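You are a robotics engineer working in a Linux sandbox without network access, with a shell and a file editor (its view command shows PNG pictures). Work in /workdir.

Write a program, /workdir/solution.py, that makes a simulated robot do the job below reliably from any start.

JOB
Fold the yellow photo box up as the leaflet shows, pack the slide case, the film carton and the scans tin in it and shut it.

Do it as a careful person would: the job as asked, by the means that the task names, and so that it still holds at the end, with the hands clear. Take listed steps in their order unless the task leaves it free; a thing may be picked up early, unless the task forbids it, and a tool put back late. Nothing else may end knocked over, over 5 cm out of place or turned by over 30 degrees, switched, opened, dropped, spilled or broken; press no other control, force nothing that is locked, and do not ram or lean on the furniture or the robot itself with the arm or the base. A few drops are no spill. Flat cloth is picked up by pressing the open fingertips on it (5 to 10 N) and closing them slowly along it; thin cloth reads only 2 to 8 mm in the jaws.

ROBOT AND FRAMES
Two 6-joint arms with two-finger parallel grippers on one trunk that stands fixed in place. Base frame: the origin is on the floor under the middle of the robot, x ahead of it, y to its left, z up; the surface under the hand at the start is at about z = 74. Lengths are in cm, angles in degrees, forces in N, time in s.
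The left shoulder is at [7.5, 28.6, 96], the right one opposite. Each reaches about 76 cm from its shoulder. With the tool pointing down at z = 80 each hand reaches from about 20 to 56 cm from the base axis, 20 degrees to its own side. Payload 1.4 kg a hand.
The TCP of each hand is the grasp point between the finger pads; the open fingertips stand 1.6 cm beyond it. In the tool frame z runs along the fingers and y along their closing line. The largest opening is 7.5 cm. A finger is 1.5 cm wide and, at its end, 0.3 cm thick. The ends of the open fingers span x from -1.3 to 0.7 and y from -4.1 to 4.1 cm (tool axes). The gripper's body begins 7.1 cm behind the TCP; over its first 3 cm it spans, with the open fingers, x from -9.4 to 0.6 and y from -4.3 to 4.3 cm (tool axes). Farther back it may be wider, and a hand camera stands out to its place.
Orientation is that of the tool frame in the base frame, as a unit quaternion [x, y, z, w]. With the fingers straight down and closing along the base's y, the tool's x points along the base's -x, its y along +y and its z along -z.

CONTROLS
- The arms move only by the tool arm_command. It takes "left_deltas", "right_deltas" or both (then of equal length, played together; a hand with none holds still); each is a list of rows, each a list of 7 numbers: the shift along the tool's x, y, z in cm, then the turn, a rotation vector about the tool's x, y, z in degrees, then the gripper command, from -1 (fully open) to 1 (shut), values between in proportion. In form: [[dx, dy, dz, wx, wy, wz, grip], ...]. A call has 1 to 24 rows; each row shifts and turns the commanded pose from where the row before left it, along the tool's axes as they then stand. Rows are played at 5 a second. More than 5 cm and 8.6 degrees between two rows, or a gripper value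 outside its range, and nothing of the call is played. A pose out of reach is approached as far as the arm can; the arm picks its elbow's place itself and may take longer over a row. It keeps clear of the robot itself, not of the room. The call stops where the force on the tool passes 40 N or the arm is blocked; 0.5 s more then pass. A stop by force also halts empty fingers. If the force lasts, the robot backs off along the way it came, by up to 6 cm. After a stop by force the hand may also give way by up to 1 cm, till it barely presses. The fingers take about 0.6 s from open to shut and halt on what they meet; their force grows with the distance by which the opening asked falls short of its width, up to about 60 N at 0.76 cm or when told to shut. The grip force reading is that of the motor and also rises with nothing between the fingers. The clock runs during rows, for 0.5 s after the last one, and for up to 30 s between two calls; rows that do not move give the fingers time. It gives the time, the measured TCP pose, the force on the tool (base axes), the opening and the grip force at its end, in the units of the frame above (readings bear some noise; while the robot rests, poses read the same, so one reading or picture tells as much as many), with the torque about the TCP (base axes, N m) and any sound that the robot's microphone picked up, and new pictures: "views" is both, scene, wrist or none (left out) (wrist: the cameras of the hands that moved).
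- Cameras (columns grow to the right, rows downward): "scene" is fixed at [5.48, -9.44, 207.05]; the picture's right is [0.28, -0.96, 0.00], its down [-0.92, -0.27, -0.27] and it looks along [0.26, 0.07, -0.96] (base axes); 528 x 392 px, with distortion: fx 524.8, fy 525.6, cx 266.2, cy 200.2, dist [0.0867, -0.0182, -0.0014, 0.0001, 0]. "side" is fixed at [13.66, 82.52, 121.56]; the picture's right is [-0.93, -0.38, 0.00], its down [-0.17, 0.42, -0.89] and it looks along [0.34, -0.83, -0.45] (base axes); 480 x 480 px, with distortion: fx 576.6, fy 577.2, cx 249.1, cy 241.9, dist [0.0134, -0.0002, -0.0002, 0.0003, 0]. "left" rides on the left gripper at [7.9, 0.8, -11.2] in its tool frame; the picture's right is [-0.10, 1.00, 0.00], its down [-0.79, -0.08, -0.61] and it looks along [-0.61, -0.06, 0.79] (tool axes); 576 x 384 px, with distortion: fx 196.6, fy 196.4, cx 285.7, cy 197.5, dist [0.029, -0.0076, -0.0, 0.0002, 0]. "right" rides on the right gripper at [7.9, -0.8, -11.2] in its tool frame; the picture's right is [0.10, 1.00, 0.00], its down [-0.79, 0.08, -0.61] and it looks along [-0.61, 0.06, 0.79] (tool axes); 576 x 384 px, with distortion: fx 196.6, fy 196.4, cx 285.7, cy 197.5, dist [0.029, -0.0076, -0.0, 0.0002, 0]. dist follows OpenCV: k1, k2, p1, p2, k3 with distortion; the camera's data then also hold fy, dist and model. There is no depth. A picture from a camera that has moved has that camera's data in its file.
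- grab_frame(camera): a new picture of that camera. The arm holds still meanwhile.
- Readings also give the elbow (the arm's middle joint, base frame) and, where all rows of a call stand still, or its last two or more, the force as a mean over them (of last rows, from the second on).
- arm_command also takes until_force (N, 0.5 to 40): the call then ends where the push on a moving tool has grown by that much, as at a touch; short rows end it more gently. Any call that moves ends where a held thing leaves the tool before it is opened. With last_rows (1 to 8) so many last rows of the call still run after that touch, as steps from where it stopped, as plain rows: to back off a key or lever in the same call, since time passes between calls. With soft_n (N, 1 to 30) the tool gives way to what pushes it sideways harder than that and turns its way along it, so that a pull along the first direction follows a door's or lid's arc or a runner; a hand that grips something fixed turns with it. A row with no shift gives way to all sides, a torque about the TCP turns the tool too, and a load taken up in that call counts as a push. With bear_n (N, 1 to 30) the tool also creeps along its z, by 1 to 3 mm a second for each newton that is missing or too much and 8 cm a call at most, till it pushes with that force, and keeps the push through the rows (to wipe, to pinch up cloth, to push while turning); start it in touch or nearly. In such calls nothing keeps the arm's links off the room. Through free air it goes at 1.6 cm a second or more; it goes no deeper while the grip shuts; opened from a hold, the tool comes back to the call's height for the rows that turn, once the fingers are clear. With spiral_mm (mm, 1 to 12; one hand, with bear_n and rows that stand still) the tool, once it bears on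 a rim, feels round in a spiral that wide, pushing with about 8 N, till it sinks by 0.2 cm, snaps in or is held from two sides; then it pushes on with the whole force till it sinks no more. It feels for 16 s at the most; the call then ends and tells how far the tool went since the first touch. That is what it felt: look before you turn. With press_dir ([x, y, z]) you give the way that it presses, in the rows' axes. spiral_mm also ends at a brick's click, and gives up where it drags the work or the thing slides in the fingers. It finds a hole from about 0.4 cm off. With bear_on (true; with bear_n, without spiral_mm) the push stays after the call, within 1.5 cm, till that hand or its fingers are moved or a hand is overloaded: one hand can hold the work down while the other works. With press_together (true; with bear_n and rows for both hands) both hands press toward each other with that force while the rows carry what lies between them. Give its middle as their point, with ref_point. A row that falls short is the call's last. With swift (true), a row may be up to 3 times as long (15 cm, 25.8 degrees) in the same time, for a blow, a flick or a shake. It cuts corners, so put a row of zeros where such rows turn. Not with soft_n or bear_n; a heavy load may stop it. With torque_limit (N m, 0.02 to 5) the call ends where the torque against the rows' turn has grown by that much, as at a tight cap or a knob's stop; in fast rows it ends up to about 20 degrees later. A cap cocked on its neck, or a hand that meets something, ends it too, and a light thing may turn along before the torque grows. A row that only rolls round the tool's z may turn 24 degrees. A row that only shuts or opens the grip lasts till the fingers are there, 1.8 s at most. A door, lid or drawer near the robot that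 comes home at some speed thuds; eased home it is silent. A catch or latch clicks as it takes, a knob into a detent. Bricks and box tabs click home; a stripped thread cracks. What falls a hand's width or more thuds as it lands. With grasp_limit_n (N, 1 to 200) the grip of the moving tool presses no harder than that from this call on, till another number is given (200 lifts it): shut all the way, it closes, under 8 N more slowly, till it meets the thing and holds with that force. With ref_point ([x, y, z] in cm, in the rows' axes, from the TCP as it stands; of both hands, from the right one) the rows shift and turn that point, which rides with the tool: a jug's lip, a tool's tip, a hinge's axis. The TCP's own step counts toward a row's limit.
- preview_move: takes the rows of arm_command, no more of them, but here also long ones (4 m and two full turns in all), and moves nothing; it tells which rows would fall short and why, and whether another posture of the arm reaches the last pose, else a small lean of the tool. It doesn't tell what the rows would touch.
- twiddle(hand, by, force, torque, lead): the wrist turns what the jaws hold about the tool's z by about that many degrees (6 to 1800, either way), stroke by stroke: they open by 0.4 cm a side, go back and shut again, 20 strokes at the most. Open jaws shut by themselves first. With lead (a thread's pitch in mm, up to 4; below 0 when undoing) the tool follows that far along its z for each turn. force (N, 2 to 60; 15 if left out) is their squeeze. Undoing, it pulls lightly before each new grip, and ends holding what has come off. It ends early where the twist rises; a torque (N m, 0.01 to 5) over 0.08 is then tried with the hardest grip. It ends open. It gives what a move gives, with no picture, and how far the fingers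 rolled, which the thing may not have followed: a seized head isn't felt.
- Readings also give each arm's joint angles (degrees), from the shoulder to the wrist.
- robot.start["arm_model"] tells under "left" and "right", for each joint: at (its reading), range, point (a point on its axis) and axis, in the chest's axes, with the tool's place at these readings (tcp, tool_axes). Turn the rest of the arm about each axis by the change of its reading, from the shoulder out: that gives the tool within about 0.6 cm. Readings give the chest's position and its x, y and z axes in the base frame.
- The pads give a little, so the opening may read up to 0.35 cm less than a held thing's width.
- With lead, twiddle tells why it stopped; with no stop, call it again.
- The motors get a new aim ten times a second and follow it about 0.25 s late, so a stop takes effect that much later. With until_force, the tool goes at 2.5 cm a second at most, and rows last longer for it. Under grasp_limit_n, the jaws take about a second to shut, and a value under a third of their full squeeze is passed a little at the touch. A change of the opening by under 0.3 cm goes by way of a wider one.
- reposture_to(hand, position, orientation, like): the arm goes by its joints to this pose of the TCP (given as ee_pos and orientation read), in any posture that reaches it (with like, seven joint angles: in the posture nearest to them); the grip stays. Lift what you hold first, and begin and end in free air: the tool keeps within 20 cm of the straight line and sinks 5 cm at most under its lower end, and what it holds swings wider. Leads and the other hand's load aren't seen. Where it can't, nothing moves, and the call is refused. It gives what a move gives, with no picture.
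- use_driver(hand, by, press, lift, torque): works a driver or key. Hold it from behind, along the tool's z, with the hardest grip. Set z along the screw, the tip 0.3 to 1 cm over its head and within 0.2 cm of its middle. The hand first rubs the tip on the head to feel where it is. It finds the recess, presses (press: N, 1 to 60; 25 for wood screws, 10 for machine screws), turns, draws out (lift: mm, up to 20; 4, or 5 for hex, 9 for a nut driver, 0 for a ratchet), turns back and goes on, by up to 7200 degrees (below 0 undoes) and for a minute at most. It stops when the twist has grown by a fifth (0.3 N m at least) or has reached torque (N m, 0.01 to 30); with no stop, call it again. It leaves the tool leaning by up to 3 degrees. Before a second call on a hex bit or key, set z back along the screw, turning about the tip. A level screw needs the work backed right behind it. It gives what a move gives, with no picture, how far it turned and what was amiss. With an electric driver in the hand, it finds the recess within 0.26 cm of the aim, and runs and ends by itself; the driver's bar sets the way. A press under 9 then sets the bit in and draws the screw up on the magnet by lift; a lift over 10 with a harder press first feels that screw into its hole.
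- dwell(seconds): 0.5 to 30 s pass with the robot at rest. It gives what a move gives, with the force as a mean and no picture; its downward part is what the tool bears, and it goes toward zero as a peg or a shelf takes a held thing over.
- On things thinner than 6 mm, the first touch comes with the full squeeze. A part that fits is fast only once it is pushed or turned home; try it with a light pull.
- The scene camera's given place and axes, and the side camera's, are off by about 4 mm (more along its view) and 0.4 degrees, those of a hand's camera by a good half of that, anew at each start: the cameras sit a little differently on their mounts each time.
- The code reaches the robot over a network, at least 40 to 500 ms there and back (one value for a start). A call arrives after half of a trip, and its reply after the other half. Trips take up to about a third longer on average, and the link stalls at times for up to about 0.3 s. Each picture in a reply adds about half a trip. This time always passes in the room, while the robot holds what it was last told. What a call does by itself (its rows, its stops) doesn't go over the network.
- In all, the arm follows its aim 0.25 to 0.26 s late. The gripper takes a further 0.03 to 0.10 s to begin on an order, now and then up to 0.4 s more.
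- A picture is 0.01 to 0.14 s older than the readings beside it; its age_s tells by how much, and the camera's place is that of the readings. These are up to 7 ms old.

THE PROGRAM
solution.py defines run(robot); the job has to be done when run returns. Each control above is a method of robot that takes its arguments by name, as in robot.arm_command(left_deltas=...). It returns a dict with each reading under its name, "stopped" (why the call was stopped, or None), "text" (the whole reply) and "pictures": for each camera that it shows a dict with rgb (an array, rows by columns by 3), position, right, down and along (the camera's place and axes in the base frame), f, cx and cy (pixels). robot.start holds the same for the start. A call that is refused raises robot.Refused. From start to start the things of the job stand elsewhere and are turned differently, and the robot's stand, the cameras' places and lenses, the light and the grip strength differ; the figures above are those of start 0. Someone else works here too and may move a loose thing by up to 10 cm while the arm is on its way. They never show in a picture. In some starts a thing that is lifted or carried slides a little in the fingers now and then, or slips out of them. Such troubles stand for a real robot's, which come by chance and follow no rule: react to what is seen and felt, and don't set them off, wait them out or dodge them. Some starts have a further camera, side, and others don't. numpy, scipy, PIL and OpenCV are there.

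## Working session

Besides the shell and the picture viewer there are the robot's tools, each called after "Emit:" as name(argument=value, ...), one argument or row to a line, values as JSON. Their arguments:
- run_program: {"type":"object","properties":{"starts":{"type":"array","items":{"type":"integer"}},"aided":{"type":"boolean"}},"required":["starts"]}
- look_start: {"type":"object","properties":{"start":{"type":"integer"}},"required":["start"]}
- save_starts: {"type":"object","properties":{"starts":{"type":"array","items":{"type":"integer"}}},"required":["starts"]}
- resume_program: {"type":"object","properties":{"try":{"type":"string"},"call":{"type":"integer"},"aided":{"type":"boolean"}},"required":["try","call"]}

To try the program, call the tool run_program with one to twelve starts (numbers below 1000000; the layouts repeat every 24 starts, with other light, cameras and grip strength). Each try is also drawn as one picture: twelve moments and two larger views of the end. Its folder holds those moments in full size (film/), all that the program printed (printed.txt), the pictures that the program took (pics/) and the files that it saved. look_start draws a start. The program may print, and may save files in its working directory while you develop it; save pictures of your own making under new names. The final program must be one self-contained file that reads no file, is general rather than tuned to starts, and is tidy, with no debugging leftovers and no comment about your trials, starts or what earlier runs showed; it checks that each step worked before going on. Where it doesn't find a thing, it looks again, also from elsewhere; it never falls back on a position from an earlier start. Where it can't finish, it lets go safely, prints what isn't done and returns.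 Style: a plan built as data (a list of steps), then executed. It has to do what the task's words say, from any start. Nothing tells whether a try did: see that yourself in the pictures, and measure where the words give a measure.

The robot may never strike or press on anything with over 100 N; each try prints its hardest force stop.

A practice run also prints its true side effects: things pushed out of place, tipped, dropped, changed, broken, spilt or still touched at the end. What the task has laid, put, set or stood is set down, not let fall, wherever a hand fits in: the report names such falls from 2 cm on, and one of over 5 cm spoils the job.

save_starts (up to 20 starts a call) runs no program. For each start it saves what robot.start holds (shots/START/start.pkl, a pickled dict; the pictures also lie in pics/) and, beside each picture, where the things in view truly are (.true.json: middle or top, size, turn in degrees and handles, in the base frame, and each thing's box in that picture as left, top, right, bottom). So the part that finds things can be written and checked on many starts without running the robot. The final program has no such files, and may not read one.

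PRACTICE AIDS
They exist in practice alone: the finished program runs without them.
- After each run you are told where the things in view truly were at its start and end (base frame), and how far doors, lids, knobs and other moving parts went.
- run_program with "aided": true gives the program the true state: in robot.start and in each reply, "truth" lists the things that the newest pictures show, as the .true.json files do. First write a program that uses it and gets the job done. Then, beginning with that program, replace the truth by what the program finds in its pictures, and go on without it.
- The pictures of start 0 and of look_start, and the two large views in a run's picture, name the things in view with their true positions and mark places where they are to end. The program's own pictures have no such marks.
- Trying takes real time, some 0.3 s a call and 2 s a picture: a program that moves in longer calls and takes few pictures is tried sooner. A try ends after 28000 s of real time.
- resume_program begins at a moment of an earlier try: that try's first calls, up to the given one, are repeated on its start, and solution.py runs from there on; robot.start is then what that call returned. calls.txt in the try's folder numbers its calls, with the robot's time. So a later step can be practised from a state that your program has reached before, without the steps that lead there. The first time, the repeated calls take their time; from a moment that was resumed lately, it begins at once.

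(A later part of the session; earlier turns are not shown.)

Emit:
run_program(
  starts=[78,79,81,82,83,88,89,90,91,92,94,95],
  aided=true,
)

```text
start 78: the program ran to its end; ended at 1227 s after 683 calls; force stops 1, the hardest at 43 N; side effects: none; picture: runs/053_start78/film.png
truly, at the start (base frame, cm): yellow photo box middle [29.7, -3.8, 74.1], turned 17.0 degrees; slide case middle [33.5, -27.7, 75.1], turned -27.0 degrees; yellow photo box inside top [29.6, -3.7, 74.3], turned 17.0 degrees; film carton middle [46.9, -24.8, 75.9], turned -62.0 degrees; scans tin middle [21.1, -28.2, 74.9], turned -25.0 degrees; yellow photo box left side middle [18.8, -7.1, 74.1], turned to -0.0 degrees (shut 90.0, open 0.0); yellow photo box back wall middle [26.7, 6.0, 74.1], turned to -0.0 degrees (shut 90.0, open 0.0); yellow photo box front wall middle [32.7, -13.7, 74.1], turned to -0.0 degrees (shut 90.0, open 0.0); yellow photo box left back ear middle [15.9, 2.7, 74.1], turned to 0.0 degrees (shut 90.0, open 0.0); yellow photo box right side middle [40.5, -0.5, 74.1], turned to -0.0 degrees (shut 90.0, open 0.0); yellow photo box wall top middle [33.5, -16.6, 74.1], turned to -0.0 degrees (shut 90.0, open 0.0); yellow photo box left front ear middle [21.8, -16.9, 74.1], turned to -0.0 degrees (shut 90.0, open 0.0); yellow photo box right back ear middle [37.5, 9.3, 74.1], turned to 0.0 degrees (shut 90.0, open 0.0); yellow photo box inner wall middle [34.4, -19.4, 74.1], turned to -0.0 degrees (shut 90.0, open 0.0); yellow photo box right front ear middle [43.5, -10.4, 74.1], turned to -0.0 degrees (shut 90.0, open 0.0); yellow photo box lid middle [23.8, 15.4, 74.1], turned to 0.0 degrees (shut 90.0, open 0.0)
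truly, at the end (base frame, cm): yellow photo box middle [36.8, 5.8, 74.1], turned 2.0 degrees; slide case middle [33.1, 5.8, 75.4], turned 92.0 degrees; yellow photo box inside top [36.8, 5.9, 74.3], turned 2.0 degrees; film carton middle [40.1, 9.4, 76.2], turned 3.0 degrees; scans tin middle [40.5, 3.6, 75.2], turned -23.0 degrees; yellow photo box left back ear middle [30.8, 12.7, 76.8], turned to 92.2 degrees (shut 90.0, open 0.0); yellow photo box back wall middle [36.5, 13.5, 76.8], turned to 88.6 degrees (shut 90.0, open 0.0); yellow photo box right back ear middle [42.2, 13.3, 76.8], turned to 89.5 degrees (shut 90.0, open 0.0); yellow photo box left lid wing middle [28.6, 5.8, 77.1], turned to 89.0 degrees (shut 90.0, open 0.0); yellow photo box lid middle [36.8, 6.4, 79.1], turned to 94.1 degrees (shut 90.0, open 0.0); yellow photo box left side middle [28.2, 5.4, 76.8], turned to 89.8 degrees (shut 90.0, open 0.0); yellow photo box right lid wing middle [44.8, 6.5, 77.1], turned to 94.5 degrees (shut 90.0, open 0.0)
truly, parts that move: yellow photo box left side turns from 90 (shut) to 0 (open) degrees: -0 at the start, -0 to 141.3 on the way, 89.8 at the end; yellow photo box back wall turns from 90 (shut) to 0 (open) degrees: -0 at the start, -1.2 to 90.5 on the way, 88.6 at the end; yellow photo box front wall turns from 90 (shut) to 0 (open) degrees: -0 at the start, -0.5 to 90.6 on the way, 89.7 at the end; yellow photo box left back ear turns from 90 (shut) to 0 (open) degrees: 0 at the start, -11.9 to 168.8 on the way, 92.2 at the end; yellow photo box right side turns from 90 (shut) to 0 (open) degrees: -0 at the start, -0 to 146.2 on the way, 89.6 at the end; yellow photo box wall top turns from 90 (shut) to 0 (open) degrees: -0 at the start,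 -1.5 to 79.6 on the way, 74.4 at the end; yellow photo box left front ear turns from 90 (shut) to 0 (open) degrees: -0 at the start, -11.9 to 172 on the way, 89.6 at the end; yellow photo box right back ear turns from 90 (shut) to 0 (open) degrees: 0 at the start, -27.7 to 154.8 on the way, 89.5 at the end
The box is folded, packed and shut.

start 79: the program ran to its end; ended at 846 s after 507 calls; force stops 0; side effects: none; picture: runs/053_start79/film.png
truly, at the start (base frame, cm): yellow photo box middle [45.0, 18.8, 74.1], turned -4.0 degrees; slide case middle [47.7, -8.0, 75.1], turned -73.0 degrees; yellow photo box inside top [45.0, 18.9, 74.3], turned -4.0 degrees; film carton middle [59.3, 0.4, 75.9], turned -28.0 degrees; scans tin middle [34.0, -6.7, 74.9], turned 25.0 degrees; yellow photo box left side middle [33.7, 19.7, 74.1], turned to -0.0 degrees (shut 90.0, open 0.0); yellow photo box left front ear middle [32.9, 9.4, 74.1], turned to -0.0 degrees (shut 90.0, open 0.0); yellow photo box inner wall middle [43.7, 2.6, 74.1], turned to -0.0 degrees (shut 90.0, open 0.0); yellow photo box wall top middle [43.9, 5.5, 74.1], turned to -0.0 degrees (shut 90.0, open 0.0); yellow photo box left back ear middle [34.5, 29.9, 74.1], turned to 0.0 degrees (shut 90.0, open 0.0); yellow photo box front wall middle [44.2, 8.5, 74.1], turned to -0.0 degrees (shut 90.0, open 0.0); yellow photo box back wall middle [45.8, 29.1, 74.1], turned to -0.0 degrees (shut 90.0, open 0.0); yellow photo box left lid wing middle [36.4, 40.0, 74.1], turned to 0.0 degrees (shut 90.0, open 0.0); yellow photo box right front ear middle [55.4, 7.7, 74.1], turned to -0.0 degrees (shut 90.0, open 0.0); yellow photo box right side middle [56.2, 17.9, 74.1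], turned to -0.0 degrees (shut 90.0, open 0.0); yellow photo box lid middle [46.5, 38.8, 74.1], turned to 0.0 degrees (shut 90.0, open 0.0)
truly, at the end (base frame, cm): yellow photo box middle [40.5, 3.4, 74.1], turned -6.0 degrees; slide case middle [36.3, -26.0, 75.1], turned 0.0 degrees; yellow photo box inside top [40.5, 3.6, 74.3], turned -6.0 degrees; film carton middle [48.0, -28.0, 75.9], turned 31.0 degrees; scans tin middle [27.9, -28.0, 74.9], turned 87.0 degrees; yellow photo box left lid wing middle [32.4, 24.8, 74.2], turned to 0.1 degrees (shut 90.0, open 0.0); yellow photo box lid flap middle [43.4, 32.7, 74.1], turned to -0.0 degrees (shut 90.0, open 0.0); yellow photo box lid middle [42.5, 23.4, 74.2], turned to -0.0 degrees (shut 90.0, open 0.0); yellow photo box left back ear middle [35.2, 11.2, 77.1], turned to 92.0 degrees (shut 90.0, open 0.0); yellow photo box inner wall middle [39.2, -9.4, 80.9], turned to 20.6 degrees (shut 90.0, open 0.0); yellow photo box back wall middle [41.5, 13.7, 74.2], turned to 0.0 degrees (shut 90.0, open 0.0); yellow photo box right lid wing middle [52.7, 22.7, 74.2], turned to 0.1 degrees (shut 90.0, open 0.0); yellow photo box wall top middle [39.3, -8.1, 78.2], turned to 1.1 degrees (shut 90.0, open 0.0); yellow photo box left side middle [31.6, 4.3, 76.8], turned to 83.8 degrees (shut 90.0, open 0.0)
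truly, parts that move: yellow photo box left side turns from 90 (shut) to 0 (open) degrees: -0 at the start, -0 to 140 on the way, 83.8 at the end; yellow photo box left front ear turns from 90 (shut) to 0 (open) degrees: -0 at the start, -10.1 to 172 on the way, 96.1 at the end; yellow photo box inner wall turns from 90 (shut) to 0 (open) degrees: -0 at the start, -0.1 to 46.5 on the way, 20.6 at the end; yellow photo box wall top turns from 90 (shut) to 0 (open) degrees: -0 at the start, -0.8 to 7.7 on the way, 1.1 at the end; yellow photo box left back ear turns from 90 (shut) to 0 (open) degrees: 0 at the start, -10.1 to 166.2 on the way, 92 at the end; yellow photo box front wall turns from 90 (shut) to 0 (open) degrees: -0 at the start, -0.5 to 94.1 on the way, 45.9 at the end; yellow photo box back wall turns from 90 (shut) to 0 (open) degrees: -0 at the start, -0.1 to 0.7 on the way, 0 at the end; yellow photo box left lid wing turns from 90 (shut) to 0 (open) degrees: 0 at the start, 0 to 0.2 on the way, 0.1 at the end
Stopped: the right side does not stand upright. Not done: set the right side upright; roll the inner wall over the ears; fold the left wing up; fold the right wing up; fold the flap up; fold the back wall up; pack the slide case; pack the film carton; pack the scans tin; shut the lid

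start 81: the program ran to its end; ended at 1021 s after 530 calls; force stops 0; side effects: none; picture: runs/053_start81/film.png
truly, at the start (base frame, cm): yellow photo box middle [42.8, 5.9, 74.1], turned -11.0 degrees; slide case middle [33.7, -19.0, 75.1], turned -135.0 degrees; yellow photo box inside top [42.8, 6.1, 74.3], turned -11.0 degrees; film carton middle [52.1, -31.5, 75.9], turned 178.0 degrees; scans tin middle [42.9, -29.9, 74.9], turned 93.0 degrees; yellow photo box left front ear middle [29.6, -1.9, 74.1], turned to -0.0 degrees (shut 90.0, open 0.0); yellow photo box left side middle [31.7, 8.2, 74.1], turned to -0.0 degrees (shut 90.0, open 0.0); yellow photo box front wall middle [40.7, -4.2, 74.1], turned to -0.0 degrees (shut 90.0, open 0.0); yellow photo box left back ear middle [33.7, 18.2, 74.1], turned to 0.0 degrees (shut 90.0, open 0.0); yellow photo box wall top middle [40.1, -7.1, 74.1], turned to -0.0 degrees (shut 90.0, open 0.0); yellow photo box inner wall middle [39.5, -10.0, 74.1], turned to -0.0 degrees (shut 90.0, open 0.0); yellow photo box back wall middle [44.8, 16.1, 74.1], turned to -0.0 degrees (shut 90.0, open 0.0); yellow photo box left lid wing middle [36.8, 28.0, 74.1], turned to 0.0 degrees (shut 90.0, open 0.0); yellow photo box right front ear middle [51.8, -6.4, 74.1], turned to -0.0 degrees (shut 90.0, open 0.0); yellow photo box right side middle [53.9, 3.7, 74.1], turned to -0.0 degrees (shut 90.0, open 0.0); yellow photo box lid middle [46.8, 25.7, 74.1], turned to 0.0 degrees (shut 90.0, open 0.0)
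truly, at the end (base frame, cm): yellow photo box middle [36.8, 5.2, 74.1], turned 4.0 degrees; slide case middle [33.2, 5.3, 75.4], turned -84.0 degrees; yellow photo box inside top [36.8, 5.3, 74.3], turned 4.0 degrees; film carton middle [39.9, 8.7, 76.2], turned -176.0 degrees; scans tin middle [40.8, 2.7, 75.2], turned -112.0 degrees; yellow photo box left back ear middle [30.6, 11.9, 76.8], turned to 92.8 degrees (shut 90.0, open 0.0); yellow photo box back wall middle [36.2, 12.9, 76.8], turned to 89.1 degrees (shut 90.0, open 0.0); yellow photo box right back ear middle [42.0, 12.9, 76.8], turned to 89.6 degrees (shut 90.0, open 0.0); yellow photo box lid middle [36.8, 5.8, 79.1], turned to 93.5 degrees (shut 90.0, open 0.0); yellow photo box left lid wing middle [28.7, 4.9, 77.1], turned to 91.2 degrees (shut 90.0, open 0.0); yellow photo box left side middle [28.2, 4.5, 76.8], turned to 89.8 degrees (shut 90.0, open 0.0)
truly, parts that move: yellow photo box left front ear turns from 90 (shut) to 0 (open) degrees: -0 at the start, -14 to 172 on the way, 89.6 at the end; yellow photo box left side turns from 90 (shut) to 0 (open) degrees: -0 at the start, -0 to 141.4 on the way, 89.8 at the end; yellow photo box front wall turns from 90 (shut) to 0 (open) degrees: -0 at the start, -0.3 to 90.5 on the way, 89.6 at the end; yellow photo box left back ear turns from 90 (shut) to 0 (open) degrees: 0 at the start, -14 to 169.4 on the way, 92.8 at the end; yellow photo box wall top turns from 90 (shut) to 0 (open) degrees: -0 at the start, -0.6 to 79.6 on the way, 78.2 at the end; yellow photo box inner wall turns from 90 (shut) to 0 (open) degrees: -0 at the start, -0.2 to 125.8 on the way, 100.9 at the end; yellow photo box back wall turns from 90 (shut) to 0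 (open) degrees: -0 at the start, -1.1 to 90.6 on the way, 89.1 at the end; yellow photo box left lid wing turns from 90 (shut) to 0 (open) degrees: 0 at the start, 0 to 159.6 on the way, 91.2 at the end
The box is folded, packed and shut.

start 82: the program ran to its end; ended at 966 s after 536 calls; force stops 0; side effects: none; picture: runs/053_start82/film.png
truly, at the start (base frame, cm): yellow photo box middle [26.6, 8.8, 74.1], turned 25.0 degrees; slide case middle [45.0, -20.8, 75.1], turned 179.0 degrees; yellow photo box inside top [26.5, 8.9, 74.3], turned 25.0 degrees; film carton middle [43.8, -12.1, 75.9], turned 99.0 degrees; scans tin middle [21.9, -15.8, 74.9], turned -161.0 degrees; yellow photo box front wall middle [30.9, -0.6, 74.1], turned to -0.0 degrees (shut 90.0, open 0.0); yellow photo box wall top middle [32.2, -3.3, 74.1], turned to -0.0 degrees (shut 90.0, open 0.0); yellow photo box left side middle [16.3, 4.0, 74.1], turned to -0.0 degrees (shut 90.0, open 0.0); yellow photo box left front ear middle [20.7, -5.3, 74.1], turned to -0.0 degrees (shut 90.0, open 0.0); yellow photo box inner wall middle [33.5, -5.9, 74.1], turned to -0.0 degrees (shut 90.0, open 0.0); yellow photo box right side middle [36.8, 13.6, 74.1], turned to -0.0 degrees (shut 90.0, open 0.0); yellow photo box right front ear middle [41.1, 4.3, 74.1], turned to -0.0 degrees (shut 90.0, open 0.0); yellow photo box back wall middle [22.2, 18.1, 74.1], turned to -0.0 degrees (shut 90.0, open 0.0); yellow photo box left back ear middle [12.0, 13.3, 74.1], turned to 0.0 degrees (shut 90.0, open 0.0); yellow photo box right back ear middle [32.4, 22.9, 74.1], turned to 0.0 degrees (shut 90.0, open 0.0); yellow photo box lid middle [18.0, 27.0, 74.1], turned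 to -0.0 degrees (shut 90.0, open 0.0)
truly, at the end (base frame, cm): yellow photo box middle [31.1, 1.9, 74.1], turned -1.0 degrees; slide case middle [27.3, 2.1, 75.4], turned -90.0 degrees; yellow photo box inside top [31.1, 2.1, 74.3], turned -1.0 degrees; film carton middle [34.8, 5.2, 76.2], turned -2.0 degrees; scans tin middle [34.8, -1.2, 75.2], turned -132.0 degrees; yellow photo box left back ear middle [25.4, 9.3, 76.8], turned to 90.4 degrees (shut 90.0, open 0.0); yellow photo box back wall middle [31.2, 9.7, 76.8], turned to 88.1 degrees (shut 90.0, open 0.0); yellow photo box right back ear middle [36.9, 9.2, 76.8], turned to 89.5 degrees (shut 90.0, open 0.0); yellow photo box wall top middle [30.9, -5.4, 79.5], turned to 78.8 degrees (shut 90.0, open 0.0); yellow photo box left front ear middle [25.2, -5.3, 76.8], turned to 89.6 degrees (shut 90.0, open 0.0); yellow photo box front wall middle [30.9, -5.7, 76.8], turned to 89.6 degrees (shut 90.0, open 0.0); yellow photo box inner wall middle [31.0, -5.0, 77.0], turned to 100.3 degrees (shut 90.0, open 0.0); yellow photo box lid flap middle [31.0, -4.6, 76.6], turned to 85.3 degrees (shut 90.0, open 0.0); yellow photo box right front ear middle [36.7, -5.5, 76.8], turned to 89.6 degrees (shut 90.0, open 0.0); yellow photo box lid middle [31.1, 2.6, 79.1], turned to 94.5 degrees (shut 90.0, open 0.0); yellow photo box left lid wing middle [22.9, 2.5, 77.1], turned to 91.9 degrees (shut 90.0, open 0.0)
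truly, parts that move: yellow photo box front wall turns from 90 (shut) to 0 (open) degrees: -0 at the start, -0.7 to 90.6 on the way, 89.6 at the end; yellow photo box wall top turns from 90 (shut) to 0 (open) degrees: -0 at the start, -1.3 to 80.2 on the way, 78.8 at the end; yellow photo box left side turns from 90 (shut) to 0 (open) degrees: -0 at the start, -0 to 142.8 on the way, 89.7 at the end; yellow photo box left front ear turns from 90 (shut) to 0 (open) degrees: -0 at the start, -18.4 to 172 on the way, 89.6 at the end; yellow photo box inner wall turns from 90 (shut) to 0 (open) degrees: -0 at the start, -0 to 119.9 on the way, 100.3 at the end; yellow photo box right side turns from 90 (shut) to 0 (open) degrees: -0 at the start, -0 to 144.2 on the way, 89.7 at the end; yellow photo box right front ear turns from 90 (shut) to 0 (open) degrees: -0 at the start, -22.2 to 166 on the way, 89.6 at the end; yellow photo box back wall turns from 90 (shut) to 0 (open) degrees: -0 at the start, -0.8 to 90.5 on the way, 88.1 at the end
The box is folded, packed and shut.

start 83: the program ran to its end; ended at 1141 s after 649 calls; force stops 2, the hardest at 41 N; side effects: none; picture: runs/053_start83/film.png
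truly, at the start (base frame, cm): yellow photo box middle [47.8, 16.6, 74.1], turned -1.0 degrees; slide case middle [68.3, -18.2, 75.1], turned 107.0 degrees; yellow photo box inside top [47.8, 16.7, 74.3], turned -1.0 degrees; film carton middle [34.5, -28.1, 75.9], turned -120.0 degrees; scans tin middle [49.2, -24.0, 74.9], turned -55.0 degrees; yellow photo box left front ear middle [36.4, 6.4, 74.1], turned to -0.0 degrees (shut 90.0, open 0.0); yellow photo box left side middle [36.5, 16.7, 74.1], turned to -0.0 degrees (shut 90.0, open 0.0); yellow photo box front wall middle [47.7, 6.2, 74.1], turned to -0.0 degrees (shut 90.0, open 0.0); yellow photo box wall top middle [47.7, 3.2, 74.1], turned to -0.0 degrees (shut 90.0, open 0.0); yellow photo box inner wall middle [47.7, 0.3, 74.1], turned to -0.0 degrees (shut 90.0, open 0.0); yellow photo box left back ear middle [36.6, 26.9, 74.1], turned to 0.0 degrees (shut 90.0, open 0.0); yellow photo box back wall middle [47.9, 26.9, 74.1], turned to -0.0 degrees (shut 90.0, open 0.0); yellow photo box right front ear middle [59.0, 6.2, 74.1], turned to -0.0 degrees (shut 90.0, open 0.0); yellow photo box right side middle [59.1, 16.5, 74.1], turned to -0.0 degrees (shut 90.0, open 0.0); yellow photo box left lid wing middle [37.8, 37.1, 74.1], turned to 0.0 degrees (shut 90.0, open 0.0); yellow photo box right back ear middle [59.2, 26.7, 74.1], turned to 0.0 degrees (shut 90.0, open 0.0)
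truly, at the end (base frame, cm): yellow photo box middle [36.7, 5.4, 74.1], turned 2.0 degrees; slide case middle [33.0, 5.6, 75.4], turned 93.0 degrees; yellow photo box inside top [36.7, 5.6, 74.3], turned 2.0 degrees; film carton middle [39.8, 9.1, 76.2], turned -178.0 degrees; scans tin middle [40.4, 3.2, 75.2], turned -53.0 degrees; yellow photo box left back ear middle [30.6, 12.4, 76.8], turned to 91.6 degrees (shut 90.0, open 0.0); yellow photo box back wall middle [36.3, 13.2, 76.8], turned to 88.2 degrees (shut 90.0, open 0.0); yellow photo box right back ear middle [42.1, 13.0, 76.8], turned to 89.5 degrees (shut 90.0, open 0.0); yellow photo box lid middle [36.7, 6.1, 79.1], turned to 94.5 degrees (shut 90.0, open 0.0); yellow photo box left lid wing middle [28.5, 5.5, 77.1], turned to 91.8 degrees (shut 90.0, open 0.0); yellow photo box left side middle [28.0, 5.1, 76.8], turned to 89.8 degrees (shut 90.0, open 0.0)
truly, parts that move: yellow photo box left front ear turns from 90 (shut) to 0 (open) degrees: -0 at the start, -13.7 to 172 on the way, 89.6 at the end; yellow photo box left side turns from 90 (shut) to 0 (open) degrees: -0 at the start, -0 to 141.3 on the way, 89.8 at the end; yellow photo box front wall turns from 90 (shut) to 0 (open) degrees: -0 at the start, -0.3 to 90.5 on the way, 89.6 at the end; yellow photo box wall top turns from 90 (shut) to 0 (open) degrees: -0 at the start, -0.7 to 79.9 on the way, 77.7 at the end; yellow photo box inner wall turns from 90 (shut) to 0 (open) degrees: -0 at the start, -0.1 to 124.1 on the way, 101.4 at the end; yellow photo box left back ear turns from 90 (shut) to 0 (open) degrees: 0 at the start, -13.6 to 170.6 on the way, 91.6 at the end; yellow photo box back wall turns from 90 (shut) to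 0 (open) degrees: -0 at the start, -1.1 to 90.6 on the way, 88.2 at the end; yellow photo box right front ear turns from 90 (shut) to 0 (open) degrees: -0 at the start, -18.1 to 165.4 on the way, 89.6 at the end
The box is folded, packed and shut.

start 88: the program ran to its end; ended at 1088 s after 518 calls; force stops 2, the hardest at 43 N; side effects: none; picture: runs/053_start88/film.png
truly, at the start (base frame, cm): yellow photo box middle [39.2, 21.5, 74.1], turned 17.0 degrees; slide case middle [53.7, -16.6, 75.1], turned -8.0 degrees; yellow photo box inside top [39.1, 21.7, 74.3], turned 17.0 degrees; film carton middle [54.4, -0.7, 75.9], turned 60.0 degrees; scans tin middle [35.3, -4.1, 74.9], turned 85.0 degrees; yellow photo box left side middle [28.4, 18.2, 74.1], turned to -0.0 degrees (shut 90.0, open 0.0); yellow photo box front wall middle [42.2, 11.6, 74.1], turned to -0.0 degrees (shut 90.0, open 0.0); yellow photo box back wall middle [36.2, 31.4, 74.1], turned to -0.0 degrees (shut 90.0, open 0.0); yellow photo box wall top middle [43.1, 8.8, 74.1], turned to -0.0 degrees (shut 90.0, open 0.0); yellow photo box left front ear middle [31.4, 8.4, 74.1], turned to -0.0 degrees (shut 90.0, open 0.0); yellow photo box right side middle [50.0, 24.8, 74.1], turned to -0.0 degrees (shut 90.0, open 0.0); yellow photo box left back ear middle [25.4, 28.0, 74.1], turned to 0.0 degrees (shut 90.0, open 0.0); yellow photo box inner wall middle [43.9, 5.9, 74.1], turned to -0.0 degrees (shut 90.0, open 0.0); yellow photo box right front ear middle [53.0, 15.0, 74.1], turned to -0.0 degrees (shut 90.0, open 0.0); yellow photo box right back ear middle [47.0, 34.6, 74.1], turned to 0.0 degrees (shut 90.0, open 0.0); yellow photo box lid middle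 [33.3, 40.8, 74.1], turned to 0.0 degrees (shut 90.0, open 0.0)
truly, at the end (base frame, cm): yellow photo box middle [35.6, 7.5, 74.1], turned 5.0 degrees; slide case middle [32.0, 7.5, 75.4], turned 96.0 degrees; yellow photo box inside top [35.6, 7.7, 74.3], turned 5.0 degrees; film carton middle [39.0, 11.3, 76.2], turned 5.0 degrees; scans tin middle [39.7, 5.2, 75.2], turned 121.0 degrees; yellow photo box left back ear middle [29.3, 14.2, 76.8], turned to 90.9 degrees (shut 90.0, open 0.0); yellow photo box back wall middle [34.9, 15.2, 76.8], turned to 87.9 degrees (shut 90.0, open 0.0); yellow photo box right back ear middle [40.7, 15.3, 76.8], turned to 89.8 degrees (shut 90.0, open 0.0); yellow photo box lid middle [35.6, 8.2, 79.1], turned to 94.8 degrees (shut 90.0, open 0.0); yellow photo box left lid wing middle [27.5, 7.2, 77.1], turned to 92.5 degrees (shut 90.0, open 0.0); yellow photo box left side middle [27.0, 6.7, 76.8], turned to 89.8 degrees (shut 90.0, open 0.0); yellow photo box right lid wing middle [43.6, 8.7, 77.1], turned to 94.8 degrees (shut 90.0, open 0.0); yellow photo box right side middle [44.2, 8.3, 76.8], turned to 89.7 degrees (shut 90.0, open 0.0)
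truly, parts that move: yellow photo box left side turns from 90 (shut) to 0 (open) degrees: -0 at the start, -0 to 138.6 on the way, 89.8 at the end; yellow photo box front wall turns from 90 (shut) to 0 (open) degrees: -0 at the start, -0.2 to 90.6 on the way, 89.7 at the end; yellow photo box back wall turns from 90 (shut) to 0 (open) degrees: -0 at the start, -0.9 to 90.5 on the way, 87.9 at the end; yellow photo box wall top turns from 90 (shut) to 0 (open) degrees: -0 at the start, -0.9 to 79.5 on the way, 75.9 at the end; yellow photo box left front ear turns from 90 (shut) to 0 (open) degrees: -0 at the start, -8.2 to 172 on the way, 89.6 at the end; yellow photo box right side turns from 90 (shut) to 0 (open) degrees: -0 at the start, -0 to 144.8 on the way, 89.7 at the end; yellow photo box left back ear turns from 90 (shut) to 0 (open) degrees: 0 at the start, -8.2 to 169.1 on the way, 90.9 at the end; yellow photo box inner wall turns from 90 (shut) to 0 (open) degrees: -0 at the start, -0.1 to 124.1 on the way, 103.1 at the end
The box is folded, packed and shut.

start 89: the program ran to its end; ended at 1037 s after 588 calls; force stops 3, the hardest at 47 N; side effects: none; picture: runs/053_start89/film.png
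truly, at the start (base frame, cm): yellow photo box middle [32.7, 4.5, 74.1], turned -7.0 degrees; slide case middle [33.1, -20.9, 75.1], turned 145.0 degrees; yellow photo box inside top [32.8, 4.7, 74.3], turned -7.0 degrees; film carton middle [45.0, -25.2, 75.9], turned -173.0 degrees; scans tin middle [29.0, -31.4, 74.9], turned -120.0 degrees; yellow photo box left side middle [21.5, 5.9, 74.1], turned to -0.0 degrees (shut 90.0, open 0.0); yellow photo box front wall middle [31.5, -5.7, 74.1], turned to -0.0 degrees (shut 90.0, open 0.0); yellow photo box left front ear middle [20.3, -4.3, 74.1], turned to -0.0 degrees (shut 90.0, open 0.0); yellow photo box wall top middle [31.1, -8.7, 74.1], turned to -0.0 degrees (shut 90.0, open 0.0); yellow photo box back wall middle [34.0, 14.8, 74.1], turned to -0.0 degrees (shut 90.0, open 0.0); yellow photo box left back ear middle [22.8, 16.1, 74.1], turned to 0.0 degrees (shut 90.0, open 0.0); yellow photo box inner wall middle [30.7, -11.6, 74.1], turned to -0.0 degrees (shut 90.0, open 0.0); yellow photo box right side middle [44.0, 3.1, 74.1], turned to -0.0 degrees (shut 90.0, open 0.0); yellow photo box right front ear middle [42.7, -7.1, 74.1], turned to -0.0 degrees (shut 90.0, open 0.0); yellow photo box right back ear middle [45.2, 13.3, 74.1], turned to 0.0 degrees (shut 90.0, open 0.0); yellow photo box lid middle [35.2, 24.5, 74.1], turned to 0.0 degrees (shut 90.0, open 0.0)
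truly, at the end (base frame, cm): yellow photo box middle [34.3, 5.7, 74.1], turned 8.0 degrees; slide case middle [30.5, 5.7, 75.4], turned -81.0 degrees; yellow photo box inside top [34.3, 5.9, 74.3], turned 8.0 degrees; film carton middle [37.1, 9.7, 76.2], turned -172.0 degrees; scans tin middle [38.3, 4.0, 75.2], turned -82.0 degrees; yellow photo box back wall middle [33.2, 13.4, 76.8], turned to 89.2 degrees (shut 90.0, open 0.0); yellow photo box left back ear middle [27.6, 12.1, 76.8], turned to 91.0 degrees (shut 90.0, open 0.0); yellow photo box right back ear middle [38.9, 13.9, 76.8], turned to 89.6 degrees (shut 90.0, open 0.0); yellow photo box lid middle [34.2, 6.3, 79.1], turned to 93.4 degrees (shut 90.0, open 0.0); yellow photo box left lid wing middle [26.2, 4.9, 77.1], turned to 91.9 degrees (shut 90.0, open 0.0); yellow photo box left side middle [25.7, 4.5, 76.8], turned to 89.7 degrees (shut 90.0, open 0.0); yellow photo box right lid wing middle [42.2, 7.3, 77.1], turned to 94.7 degrees (shut 90.0, open 0.0); yellow photo box right side middle [42.9, 7.0, 76.8], turned to 89.6 degrees (shut 90.0, open 0.0)
truly, parts that move: yellow photo box left side turns from 90 (shut) to 0 (open) degrees: -0 at the start, -0 to 141.8 on the way, 89.7 at the end; yellow photo box front wall turns from 90 (shut) to 0 (open) degrees: -0 at the start, -0.3 to 90.6 on the way, 89.6 at the end; yellow photo box left front ear turns from 90 (shut) to 0 (open) degrees: -0 at the start, -14.9 to 172 on the way, 89.6 at the end; yellow photo box wall top turns from 90 (shut) to 0 (open) degrees: -0 at the start, -0.6 to 80.3 on the way, 79.5 at the end; yellow photo box back wall turns from 90 (shut) to 0 (open) degrees: -0 at the start, -1.6 to 90.5 on the way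, 89.2 at the end; yellow photo box left back ear turns from 90 (shut) to 0 (open) degrees: 0 at the start, -14.8 to 168.2 on the way, 91 at the end; yellow photo box inner wall turns from 90 (shut) to 0 (open) degrees: -0 at the start, -0 to 123.8 on the way, 99.6 at the end; yellow photo box right side turns from 90 (shut) to 0 (open) degrees: -0 at the start, -0 to 143.3 on the way, 89.6 at the end
The box is folded, packed and shut.

start 90: the program ran to its end; ended at 905 s after 458 calls; force stops 0; side effects: none; picture: runs/053_start90/film.png
truly, at the start (base frame, cm): yellow photo box middle [40.5, 17.7, 74.1], turned 36.0 degrees; slide case middle [43.7, -16.5, 75.1], turned 167.0 degrees; yellow photo box inside top [40.4, 17.8, 74.3], turned 36.0 degrees; film carton middle [56.8, 0.3, 75.9], turned -1.0 degrees; scans tin middle [54.5, -15.1, 74.9], turned 2.0 degrees; yellow photo box left side middle [31.4, 11.1, 74.1], turned to -0.0 degrees (shut 90.0, open 0.0); yellow photo box left back ear middle [25.4, 19.4, 74.1], turned to 0.0 degrees (shut 90.0, open 0.0); yellow photo box left front ear middle [37.4, 2.8, 74.1], turned to -0.0 degrees (shut 90.0, open 0.0); yellow photo box back wall middle [34.5, 26.1, 74.1], turned to -0.0 degrees (shut 90.0, open 0.0); yellow photo box front wall middle [46.6, 9.4, 74.1], turned to -0.0 degrees (shut 90.0, open 0.0); yellow photo box wall top middle [48.3, 6.9, 74.1], turned to -0.0 degrees (shut 90.0, open 0.0); yellow photo box left lid wing middle [20.2, 28.2, 74.1], turned to 0.0 degrees (shut 90.0, open 0.0); yellow photo box inner wall middle [50.1, 4.6, 74.1], turned to -0.0 degrees (shut 90.0, open 0.0); yellow photo box lid middle [28.7, 34.0, 74.1], turned to -0.0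 degrees (shut 90.0, open 0.0); yellow photo box right side middle [49.7, 24.4, 74.1], turned to -0.0 degrees (shut 90.0, open 0.0); yellow photo box right back ear middle [43.6, 32.6, 74.1], turned to 0.0 degrees (shut 90.0, open 0.0)
truly, at the end (base frame, cm): yellow photo box middle [38.1, 3.7, 74.1], turned 3.0 degrees; slide case middle [34.7, 3.8, 75.4], turned -87.0 degrees; yellow photo box inside top [38.1, 3.8, 74.3], turned 3.0 degrees; film carton middle [41.2, 7.4, 76.2], turned 2.0 degrees; scans tin middle [41.9, 1.8, 75.2], turned 154.0 degrees; yellow photo box left back ear middle [32.1, 10.6, 76.8], turned to 92.7 degrees (shut 90.0, open 0.0); yellow photo box back wall middle [37.8, 11.4, 76.8], turned to 88.4 degrees (shut 90.0, open 0.0); yellow photo box right back ear middle [43.5, 11.3, 76.8], turned to 89.5 degrees (shut 90.0, open 0.0); yellow photo box left lid wing middle [30.0, 3.7, 77.1], turned to 92.3 degrees (shut 90.0, open 0.0); yellow photo box left front ear middle [32.7, -3.9, 76.8], turned to 89.6 degrees (shut 90.0, open 0.0); yellow photo box lid middle [38.1, 4.3, 79.1], turned to 94.2 degrees (shut 90.0, open 0.0); yellow photo box left side middle [29.5, 3.3, 76.8], turned to 89.8 degrees (shut 90.0, open 0.0); yellow photo box wall top middle [38.4, -3.7, 79.5], turned to 82.5 degrees (shut 90.0, open 0.0)
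truly, parts that move: yellow photo box left side turns from 90 (shut) to 0 (open) degrees: -0 at the start, -0 to 142.8 on the way, 89.8 at the end; yellow photo box left back ear turns from 90 (shut) to 0 (open) degrees: 0 at the start, -18.2 to 172 on the way, 92.7 at the end; yellow photo box left front ear turns from 90 (shut) to 0 (open) degrees: -0 at the start, -18.2 to 171.7 on the way, 89.6 at the end; yellow photo box back wall turns from 90 (shut) to 0 (open) degrees: -0 at the start, -1.5 to 90.5 on the way, 88.4 at the end; yellow photo box front wall turns from 90 (shut) to 0 (open) degrees: -0 at the start, -0.3 to 91.5 on the way, 89.5 at the end; yellow photo box wall top turns from 90 (shut) to 0 (open) degrees: -0 at the start, -0.8 to 90.3 on the way, 82.5 at the end; yellow photo box left lid wing turns from 90 (shut) to 0 (open) degrees: 0 at the start, 0 to 164 on the way, 92.3 at the end; yellow photo box inner wall turns from 90 (shut) to 0 (open) degrees: -0 at the start, -0.1 to 108.9 on the way, 96.7 at the end
The box is folded, packed and shut.

start 91: the program ran to its end; ended at 1369 s after 657 calls; force stops 2, the hardest at 41 N; side effects: none; picture: runs/053_start91/film.png
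truly, at the start (base frame, cm): yellow photo box middle [31.5, 26.5, 74.1], turned -20.0 degrees; slide case middle [45.9, -14.9, 75.1], turned 17.0 degrees; yellow photo box inside top [31.6, 26.6, 74.3], turned -20.0 degrees; film carton middle [29.2, -4.6, 75.9], turned -76.0 degrees; scans tin middle [54.0, -3.5, 74.9], turned -31.0 degrees; yellow photo box front wall middle [28.0, 16.8, 74.1], turned to -0.0 degrees (shut 90.0, open 0.0); yellow photo box right side middle [42.1, 22.6, 74.1], turned to -0.0 degrees (shut 90.0, open 0.0); yellow photo box wall top middle [26.9, 14.0, 74.1], turned to -0.0 degrees (shut 90.0, open 0.0); yellow photo box right front ear middle [38.6, 13.0, 74.1], turned to -0.0 degrees (shut 90.0, open 0.0); yellow photo box inner wall middle [25.9, 11.2, 74.1], turned to -0.0 degrees (shut 90.0, open 0.0); yellow photo box back wall middle [35.1, 36.2, 74.1], turned to -0.0 degrees (shut 90.0, open 0.0); yellow photo box left side middle [20.9, 30.4, 74.1], turned to -0.0 degrees (shut 90.0, open 0.0); yellow photo box left front ear middle [17.4, 20.8, 74.1], turned to -0.0 degrees (shut 90.0, open 0.0); yellow photo box right back ear middle [45.7, 32.2, 74.1], turned to 0.0 degrees (shut 90.0, open 0.0); yellow photo box left back ear middle [24.5, 40.0, 74.1], turned to 0.0 degrees (shut 90.0, open 0.0); yellow photo box lid middle [38.5, 45.4, 74.1], turned to 0.0 degrees (shut 90.0, open 0.0)
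truly, at the end (base frame, cm): yellow photo box middle [36.2, 4.3, 74.1], turned 2.0 degrees; slide case middle [32.8, 4.3, 75.4], turned 93.0 degrees; yellow photo box inside top [36.2, 4.5, 74.3], turned 2.0 degrees; film carton middle [40.0, 7.9, 76.2], turned -179.0 degrees; scans tin middle [40.1, 1.7, 75.2], turned 32.0 degrees; yellow photo box left back ear middle [30.3, 11.3, 76.8], turned to 94.1 degrees (shut 90.0, open 0.0); yellow photo box back wall middle [36.0, 12.0, 76.8], turned to 88.8 degrees (shut 90.0, open 0.0); yellow photo box right back ear middle [41.7, 11.8, 76.8], turned to 89.5 degrees (shut 90.0, open 0.0); leaflet middle [65.2, 33.3, 87.3], turned -75.0 degrees; yellow photo box left lid wing middle [28.1, 4.5, 77.1], turned to 91.7 degrees (shut 90.0, open 0.0); yellow photo box lid middle [36.2, 4.9, 79.1], turned to 93.8 degrees (shut 90.0, open 0.0); yellow photo box left side middle [27.6, 4.1, 76.8], turned to 89.8 degrees (shut 90.0, open 0.0)
truly, parts that move: yellow photo box front wall turns from 90 (shut) to 0 (open) degrees: -0 at the start, -0.4 to 90.6 on the way, 89.6 at the end; yellow photo box right side turns from 90 (shut) to 0 (open) degrees: -0 at the start, -0 to 141.3 on the way, 89.6 at the end; yellow photo box wall top turns from 90 (shut) to 0 (open) degrees: -0 at the start, -1.5 to 79.5 on the way, 77.9 at the end; yellow photo box right front ear turns from 90 (shut) to 0 (open) degrees: -0 at the start, -13.8 to 164.7 on the way, 89.6 at the end; yellow photo box inner wall turns from 90 (shut) to 0 (open) degrees: -0 at the start, -0 to 117.4 on the way, 101.2 at the end; yellow photo box back wall turns from 90 (shut) to 0 (open) degrees: -0 at the start, -1.2 to 90.6 on the way, 88.8 at the end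; yellow photo box left side turns from 90 (shut) to 0 (open) degrees: -0 at the start, -0.1 to 142.5 on the way, 89.8 at the end; yellow photo box left front ear turns from 90 (shut) to 0 (open) degrees: -0 at the start, -17.5 to 172 on the way, 89.6 at the end
The box is folded, packed and shut.

start 92: the program ran to its end; ended at 925 s after 485 calls; force stops 1, the hardest at 40 N; side effects: none; picture: runs/053_start92/film.png
truly, at the start (base frame, cm): yellow photo box middle [27.5, 11.8, 74.1], turned 0.0 degrees; slide case middle [32.0, -23.7, 75.1], turned -46.0 degrees; yellow photo box inside top [27.5, 12.0, 74.3], turned 0.0 degrees; film carton middle [47.7, 2.4, 75.9], turned 19.0 degrees; scans tin middle [51.7, -17.2, 74.9], turned 168.0 degrees; yellow photo box right side middle [38.8, 11.8, 74.1], turned to -0.0 degrees (shut 90.0, open 0.0); yellow photo box right back ear middle [38.8, 22.1, 74.1], turned to 0.0 degrees (shut 90.0, open 0.0); yellow photo box back wall middle [27.5, 22.2, 74.1], turned to -0.0 degrees (shut 90.0, open 0.0); yellow photo box right front ear middle [38.8, 1.6, 74.1], turned to -0.0 degrees (shut 90.0, open 0.0); yellow photo box right lid wing middle [37.7, 32.3, 74.1], turned to 0.0 degrees (shut 90.0, open 0.0); yellow photo box inner wall middle [27.5, -4.4, 74.1], turned to -0.0 degrees (shut 90.0, open 0.0); yellow photo box front wall middle [27.5, 1.5, 74.1], turned to -0.0 degrees (shut 90.0, open 0.0); yellow photo box lid middle [27.5, 32.0, 74.1], turned to 0.0 degrees (shut 90.0, open 0.0); yellow photo box wall top middle [27.5, -1.5, 74.1], turned to -0.0 degrees (shut 90.0, open 0.0); yellow photo box left side middle [16.2, 11.8, 74.1], turned to -0.0 degrees (shut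 90.0, open 0.0); yellow photo box left back ear middle [16.2, 22.1, 74.1], turned to 0.0 degrees (shut 90.0, open 0.0)
truly, at the end (base frame, cm): yellow photo box middle [38.6, 4.2, 74.1], turned 3.0 degrees; slide case middle [34.8, 4.4, 75.4], turned 93.0 degrees; yellow photo box inside top [38.6, 4.4, 74.3], turned 3.0 degrees; film carton middle [41.7, 7.9, 76.2], turned 2.0 degrees; scans tin middle [42.4, 2.1, 75.2], turned -39.0 degrees; yellow photo box left back ear middle [32.5, 11.3, 76.8], turned to 89.7 degrees (shut 90.0, open 0.0); yellow photo box back wall middle [38.2, 12.0, 76.8], turned to 87.8 degrees (shut 90.0, open 0.0); yellow photo box right back ear middle [44.0, 11.8, 76.8], turned to 89.5 degrees (shut 90.0, open 0.0); yellow photo box left lid wing middle [30.4, 4.3, 77.1], turned to 91.7 degrees (shut 90.0, open 0.0); yellow photo box lid middle [38.6, 4.9, 79.1], turned to 94.8 degrees (shut 90.0, open 0.0); yellow photo box left side middle [29.9, 3.8, 76.8], turned to 89.7 degrees (shut 90.0, open 0.0)
truly, parts that move: yellow photo box right side turns from 90 (shut) to 0 (open) degrees: -0 at the start, -0 to 146.9 on the way, 89.7 at the end; yellow photo box right back ear turns from 90 (shut) to 0 (open) degrees: 0 at the start, -27.9 to 155.5 on the way, 89.5 at the end; yellow photo box back wall turns from 90 (shut) to 0 (open) degrees: -0 at the start, -1 to 90.5 on the way, 87.8 at the end; yellow photo box right front ear turns from 90 (shut) to 0 (open) degrees: -0 at the start, -27.9 to 165.6 on the way, 89.6 at the end; yellow photo box right lid wing turns from 90 (shut) to 0 (open) degrees: 0 at the start, 0 to 161 on the way, 95.8 at the end; yellow photo box inner wall turns from 90 (shut) to 0 (open) degrees: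 -0 at the start, -0 to 107.1 on the way, 90.2 at the end; yellow photo box front wall turns from 90 (shut) to 0 (open) degrees: -0 at the start, -0.3 to 90.6 on the way, 89.5 at the end; yellow photo box lid turns from 90 (shut) to 0 (open) degrees: 0 at the start, -2.9 to 94.8 on the way, 94.8 at the end
The box is folded, packed and shut.

start 94: the program ran to its end; ended at 5 s after 7 calls; force stops 0; side effects: none; picture: runs/053_start94/film.png
truly, at the start (base frame, cm): yellow photo box middle [26.2, 20.7, 74.1], turned 33.0 degrees; slide case middle [50.1, 24.0, 75.1], turned -63.0 degrees; yellow photo box inside top [26.2, 20.8, 74.3], turned 33.0 degrees; film carton middle [57.9, -2.0, 75.9], turned 86.0 degrees; scans tin middle [35.5, -7.1, 74.9], turned 84.0 degrees; yellow photo box left front ear middle [22.3, 5.9, 74.1], turned to -0.0 degrees (shut 90.0, open 0.0); yellow photo box inner wall middle [35.1, 7.0, 74.1], turned to -0.0 degrees (shut 90.0, open 0.0); yellow photo box wall top middle [33.5, 9.5, 74.1], turned to -0.0 degrees (shut 90.0, open 0.0); yellow photo box front wall middle [31.9, 12.0, 74.1], turned to -0.0 degrees (shut 90.0, open 0.0); yellow photo box right side middle [35.7, 26.8, 74.1], turned to -0.0 degrees (shut 90.0, open 0.0); yellow photo box right front ear middle [41.3, 18.2, 74.1], turned to -0.0 degrees (shut 90.0, open 0.0); yellow photo box right back ear middle [30.2, 35.4, 74.1], turned to 0.0 degrees (shut 90.0, open 0.0); yellow photo box back wall middle [20.6, 29.3, 74.1], turned to -0.0 degrees (shut 90.0, open 0.0); yellow photo box left side middle [16.7, 14.5, 74.1], turned to -0.0 degrees (shut 90.0, open 0.0); yellow photo box left back ear middle [11.2, 23.1, 74.1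], turned to 0.0 degrees (shut 90.0, open 0.0); leaflet middle [38.5, 52.1, 87.3], turned -48.0 degrees
truly, at the end (base frame, cm): yellow photo box middle [26.2, 20.7, 74.1], turned 33.0 degrees; slide case middle [50.1, 24.0, 75.1], turned -63.0 degrees; yellow photo box inside top [26.2, 20.8, 74.3], turned 33.0 degrees; film carton middle [57.9, -2.0, 75.9], turned 86.0 degrees; scans tin middle [35.5, -7.1, 74.9], turned 84.0 degrees; leaflet middle [38.5, 52.1, 87.3], turned -48.0 degrees; yellow photo box right lid wing middle [23.7, 43.4, 74.1], turned to 0.0 degrees (shut 90.0, open 0.0); yellow photo box right back ear middle [30.2, 35.4, 74.1], turned to 0.0 degrees (shut 90.0, open 0.0); yellow photo box lid middle [15.3, 37.6, 74.1], turned to 0.0 degrees (shut 90.0, open 0.0); yellow photo box back wall middle [20.6, 29.3, 74.1], turned to -0.0 degrees (shut 90.0, open 0.0); yellow photo box lid flap middle [10.2, 45.4, 74.1], turned to 0.0 degrees (shut 90.0, open 0.0); yellow photo box right side middle [35.7, 26.8, 74.1], turned to -0.0 degrees (shut 90.0, open 0.0); yellow photo box left lid wing middle [6.5, 32.3, 74.1], turned to 0.0 degrees (shut 90.0, open 0.0); yellow photo box left back ear middle [11.2, 23.1, 74.1], turned to 0.0 degrees (shut 90.0, open 0.0); yellow photo box left side middle [16.7, 14.5, 74.1], turned to -0.0 degrees (shut 90.0, open 0.0); yellow photo box right front ear middle [41.3, 18.2, 74.1], turned to -0.0 degrees (shut 90.0, open 0.0)
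truly, parts that move: yellow photo box left front ear turns from 90 (shut) to 0 (open) degrees: -0 at the start, -0 to -0 on the way, -0 at the end; yellow photo box inner wall turns from 90 (shut) to 0 (open) degrees: -0 at the start, -0 to -0 on the way, -0 at the end; yellow photo box wall top turns from 90 (shut) to 0 (open) degrees: -0 at the start, -0 to -0 on the way, -0 at the end; yellow photo box front wall turns from 90 (shut) to 0 (open) degrees: -0 at the start, -0 to -0 on the way, -0 at the end; yellow photo box right side turns from 90 (shut) to 0 (open) degrees: -0 at the start, -0 to -0 on the way, -0 at the end; yellow photo box right front ear turns from 90 (shut) to 0 (open) degrees: -0 at the start, -0 to -0 on the way, -0 at the end; yellow photo box right back ear turns from 90 (shut) to 0 (open) degrees: 0 at the start, 0 to 0 on the way, 0 at the end; yellow photo box back wall turns from 90 (shut) to 0 (open) degrees: -0 at the start, -0 to -0 on the way, -0 at the end
Stopped: the box was not seen. Not done: the whole job

start 95: the program ran to its end; ended at 917 s after 494 calls; force stops 1, the hardest at 44 N; side effects: none; picture: runs/053_start95/film.png
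truly, at the start (base frame, cm): yellow photo box middle [32.5, -0.8, 74.1], turned 14.0 degrees; slide case middle [56.9, -18.8, 75.1], turned -174.0 degrees; yellow photo box inside top [32.5, -0.6, 74.3], turned 14.0 degrees; film carton middle [47.0, -29.1, 75.9], turned 121.0 degrees; scans tin middle [26.2, -26.0, 74.9], turned 128.0 degrees; yellow photo box left side middle [21.5, -3.5, 74.1], turned to -0.0 degrees (shut 90.0, open 0.0); yellow photo box back wall middle [30.1, 9.2, 74.1], turned to -0.0 degrees (shut 90.0, open 0.0); yellow photo box left back ear middle [19.1, 6.5, 74.1], turned to 0.0 degrees (shut 90.0, open 0.0); yellow photo box front wall middle [35.0, -10.8, 74.1], turned to -0.0 degrees (shut 90.0, open 0.0); yellow photo box left front ear middle [24.0, -13.4, 74.1], turned to -0.0 degrees (shut 90.0, open 0.0); yellow photo box right side middle [43.5, 1.9, 74.1], turned to -0.0 degrees (shut 90.0, open 0.0); yellow photo box wall top middle [35.7, -13.7, 74.1], turned to -0.0 degrees (shut 90.0, open 0.0); yellow photo box lid middle [27.7, 18.8, 74.1], turned to 0.0 degrees (shut 90.0, open 0.0); yellow photo box right back ear middle [41.0, 11.9, 74.1], turned to 0.0 degrees (shut 90.0, open 0.0); yellow photo box left lid wing middle [17.7, 16.6, 74.1], turned to 0.0 degrees (shut 90.0, open 0.0); yellow photo box inner wall middle [36.4, -16.6, 74.1], turned to -0.0 degrees (shut 90.0, open 0.0)
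truly, at the end (base frame, cm): yellow photo box middle [37.8, 5.8, 74.1], turned 2.0 degrees; slide case middle [34.3, 5.8, 75.4], turned -87.0 degrees; yellow photo box inside top [37.8, 5.9, 74.3], turned 2.0 degrees; film carton middle [41.1, 9.1, 76.2], turned -178.0 degrees; scans tin middle [41.7, 3.3, 75.2], turned 129.0 degrees; yellow photo box left back ear middle [31.8, 12.8, 76.8], turned to 91.6 degrees (shut 90.0, open 0.0); yellow photo box back wall middle [37.6, 13.5, 76.8], turned to 88.7 degrees (shut 90.0, open 0.0); yellow photo box right back ear middle [43.3, 13.3, 76.8], turned to 89.5 degrees (shut 90.0, open 0.0); yellow photo box left lid wing middle [29.7, 5.9, 77.1], turned to 91.8 degrees (shut 90.0, open 0.0); yellow photo box lid middle [37.8, 6.4, 79.1], turned to 93.9 degrees (shut 90.0, open 0.0); yellow photo box left side middle [29.2, 5.5, 76.8], turned to 89.7 degrees (shut 90.0, open 0.0)
truly, parts that move: yellow photo box left side turns from 90 (shut) to 0 (open) degrees: -0 at the start, -0 to 140.4 on the way, 89.7 at the end; yellow photo box back wall turns from 90 (shut) to 0 (open) degrees: -0 at the start, -1.2 to 90.6 on the way, 88.7 at the end; yellow photo box left back ear turns from 90 (shut) to 0 (open) degrees: 0 at the start, -8.1 to 167.2 on the way, 91.6 at the end; yellow photo box front wall turns from 90 (shut) to 0 (open) degrees: -0 at the start, -0.2 to 90.6 on the way, 89.5 at the end; yellow photo box left front ear turns from 90 (shut) to 0 (open) degrees: -0 at the start, -8.1 to 172 on the way, 89.6 at the end; yellow photo box right side turns from 90 (shut) to 0 (open) degrees: -0 at the start, -0 to 149.1 on the way, 89.6 at the end; yellow photo box wall top turns from 90 (shut) to 0 (open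) degrees: -0 at the start, -0.4 to 82.4 on the way, 81.7 at the end; yellow photo box lid turns from 90 (shut) to 0 (open) degrees: 0 at the start, -2.6 to 93.9 on the way, 93.9 at the end
The box is folded, packed and shut.
```

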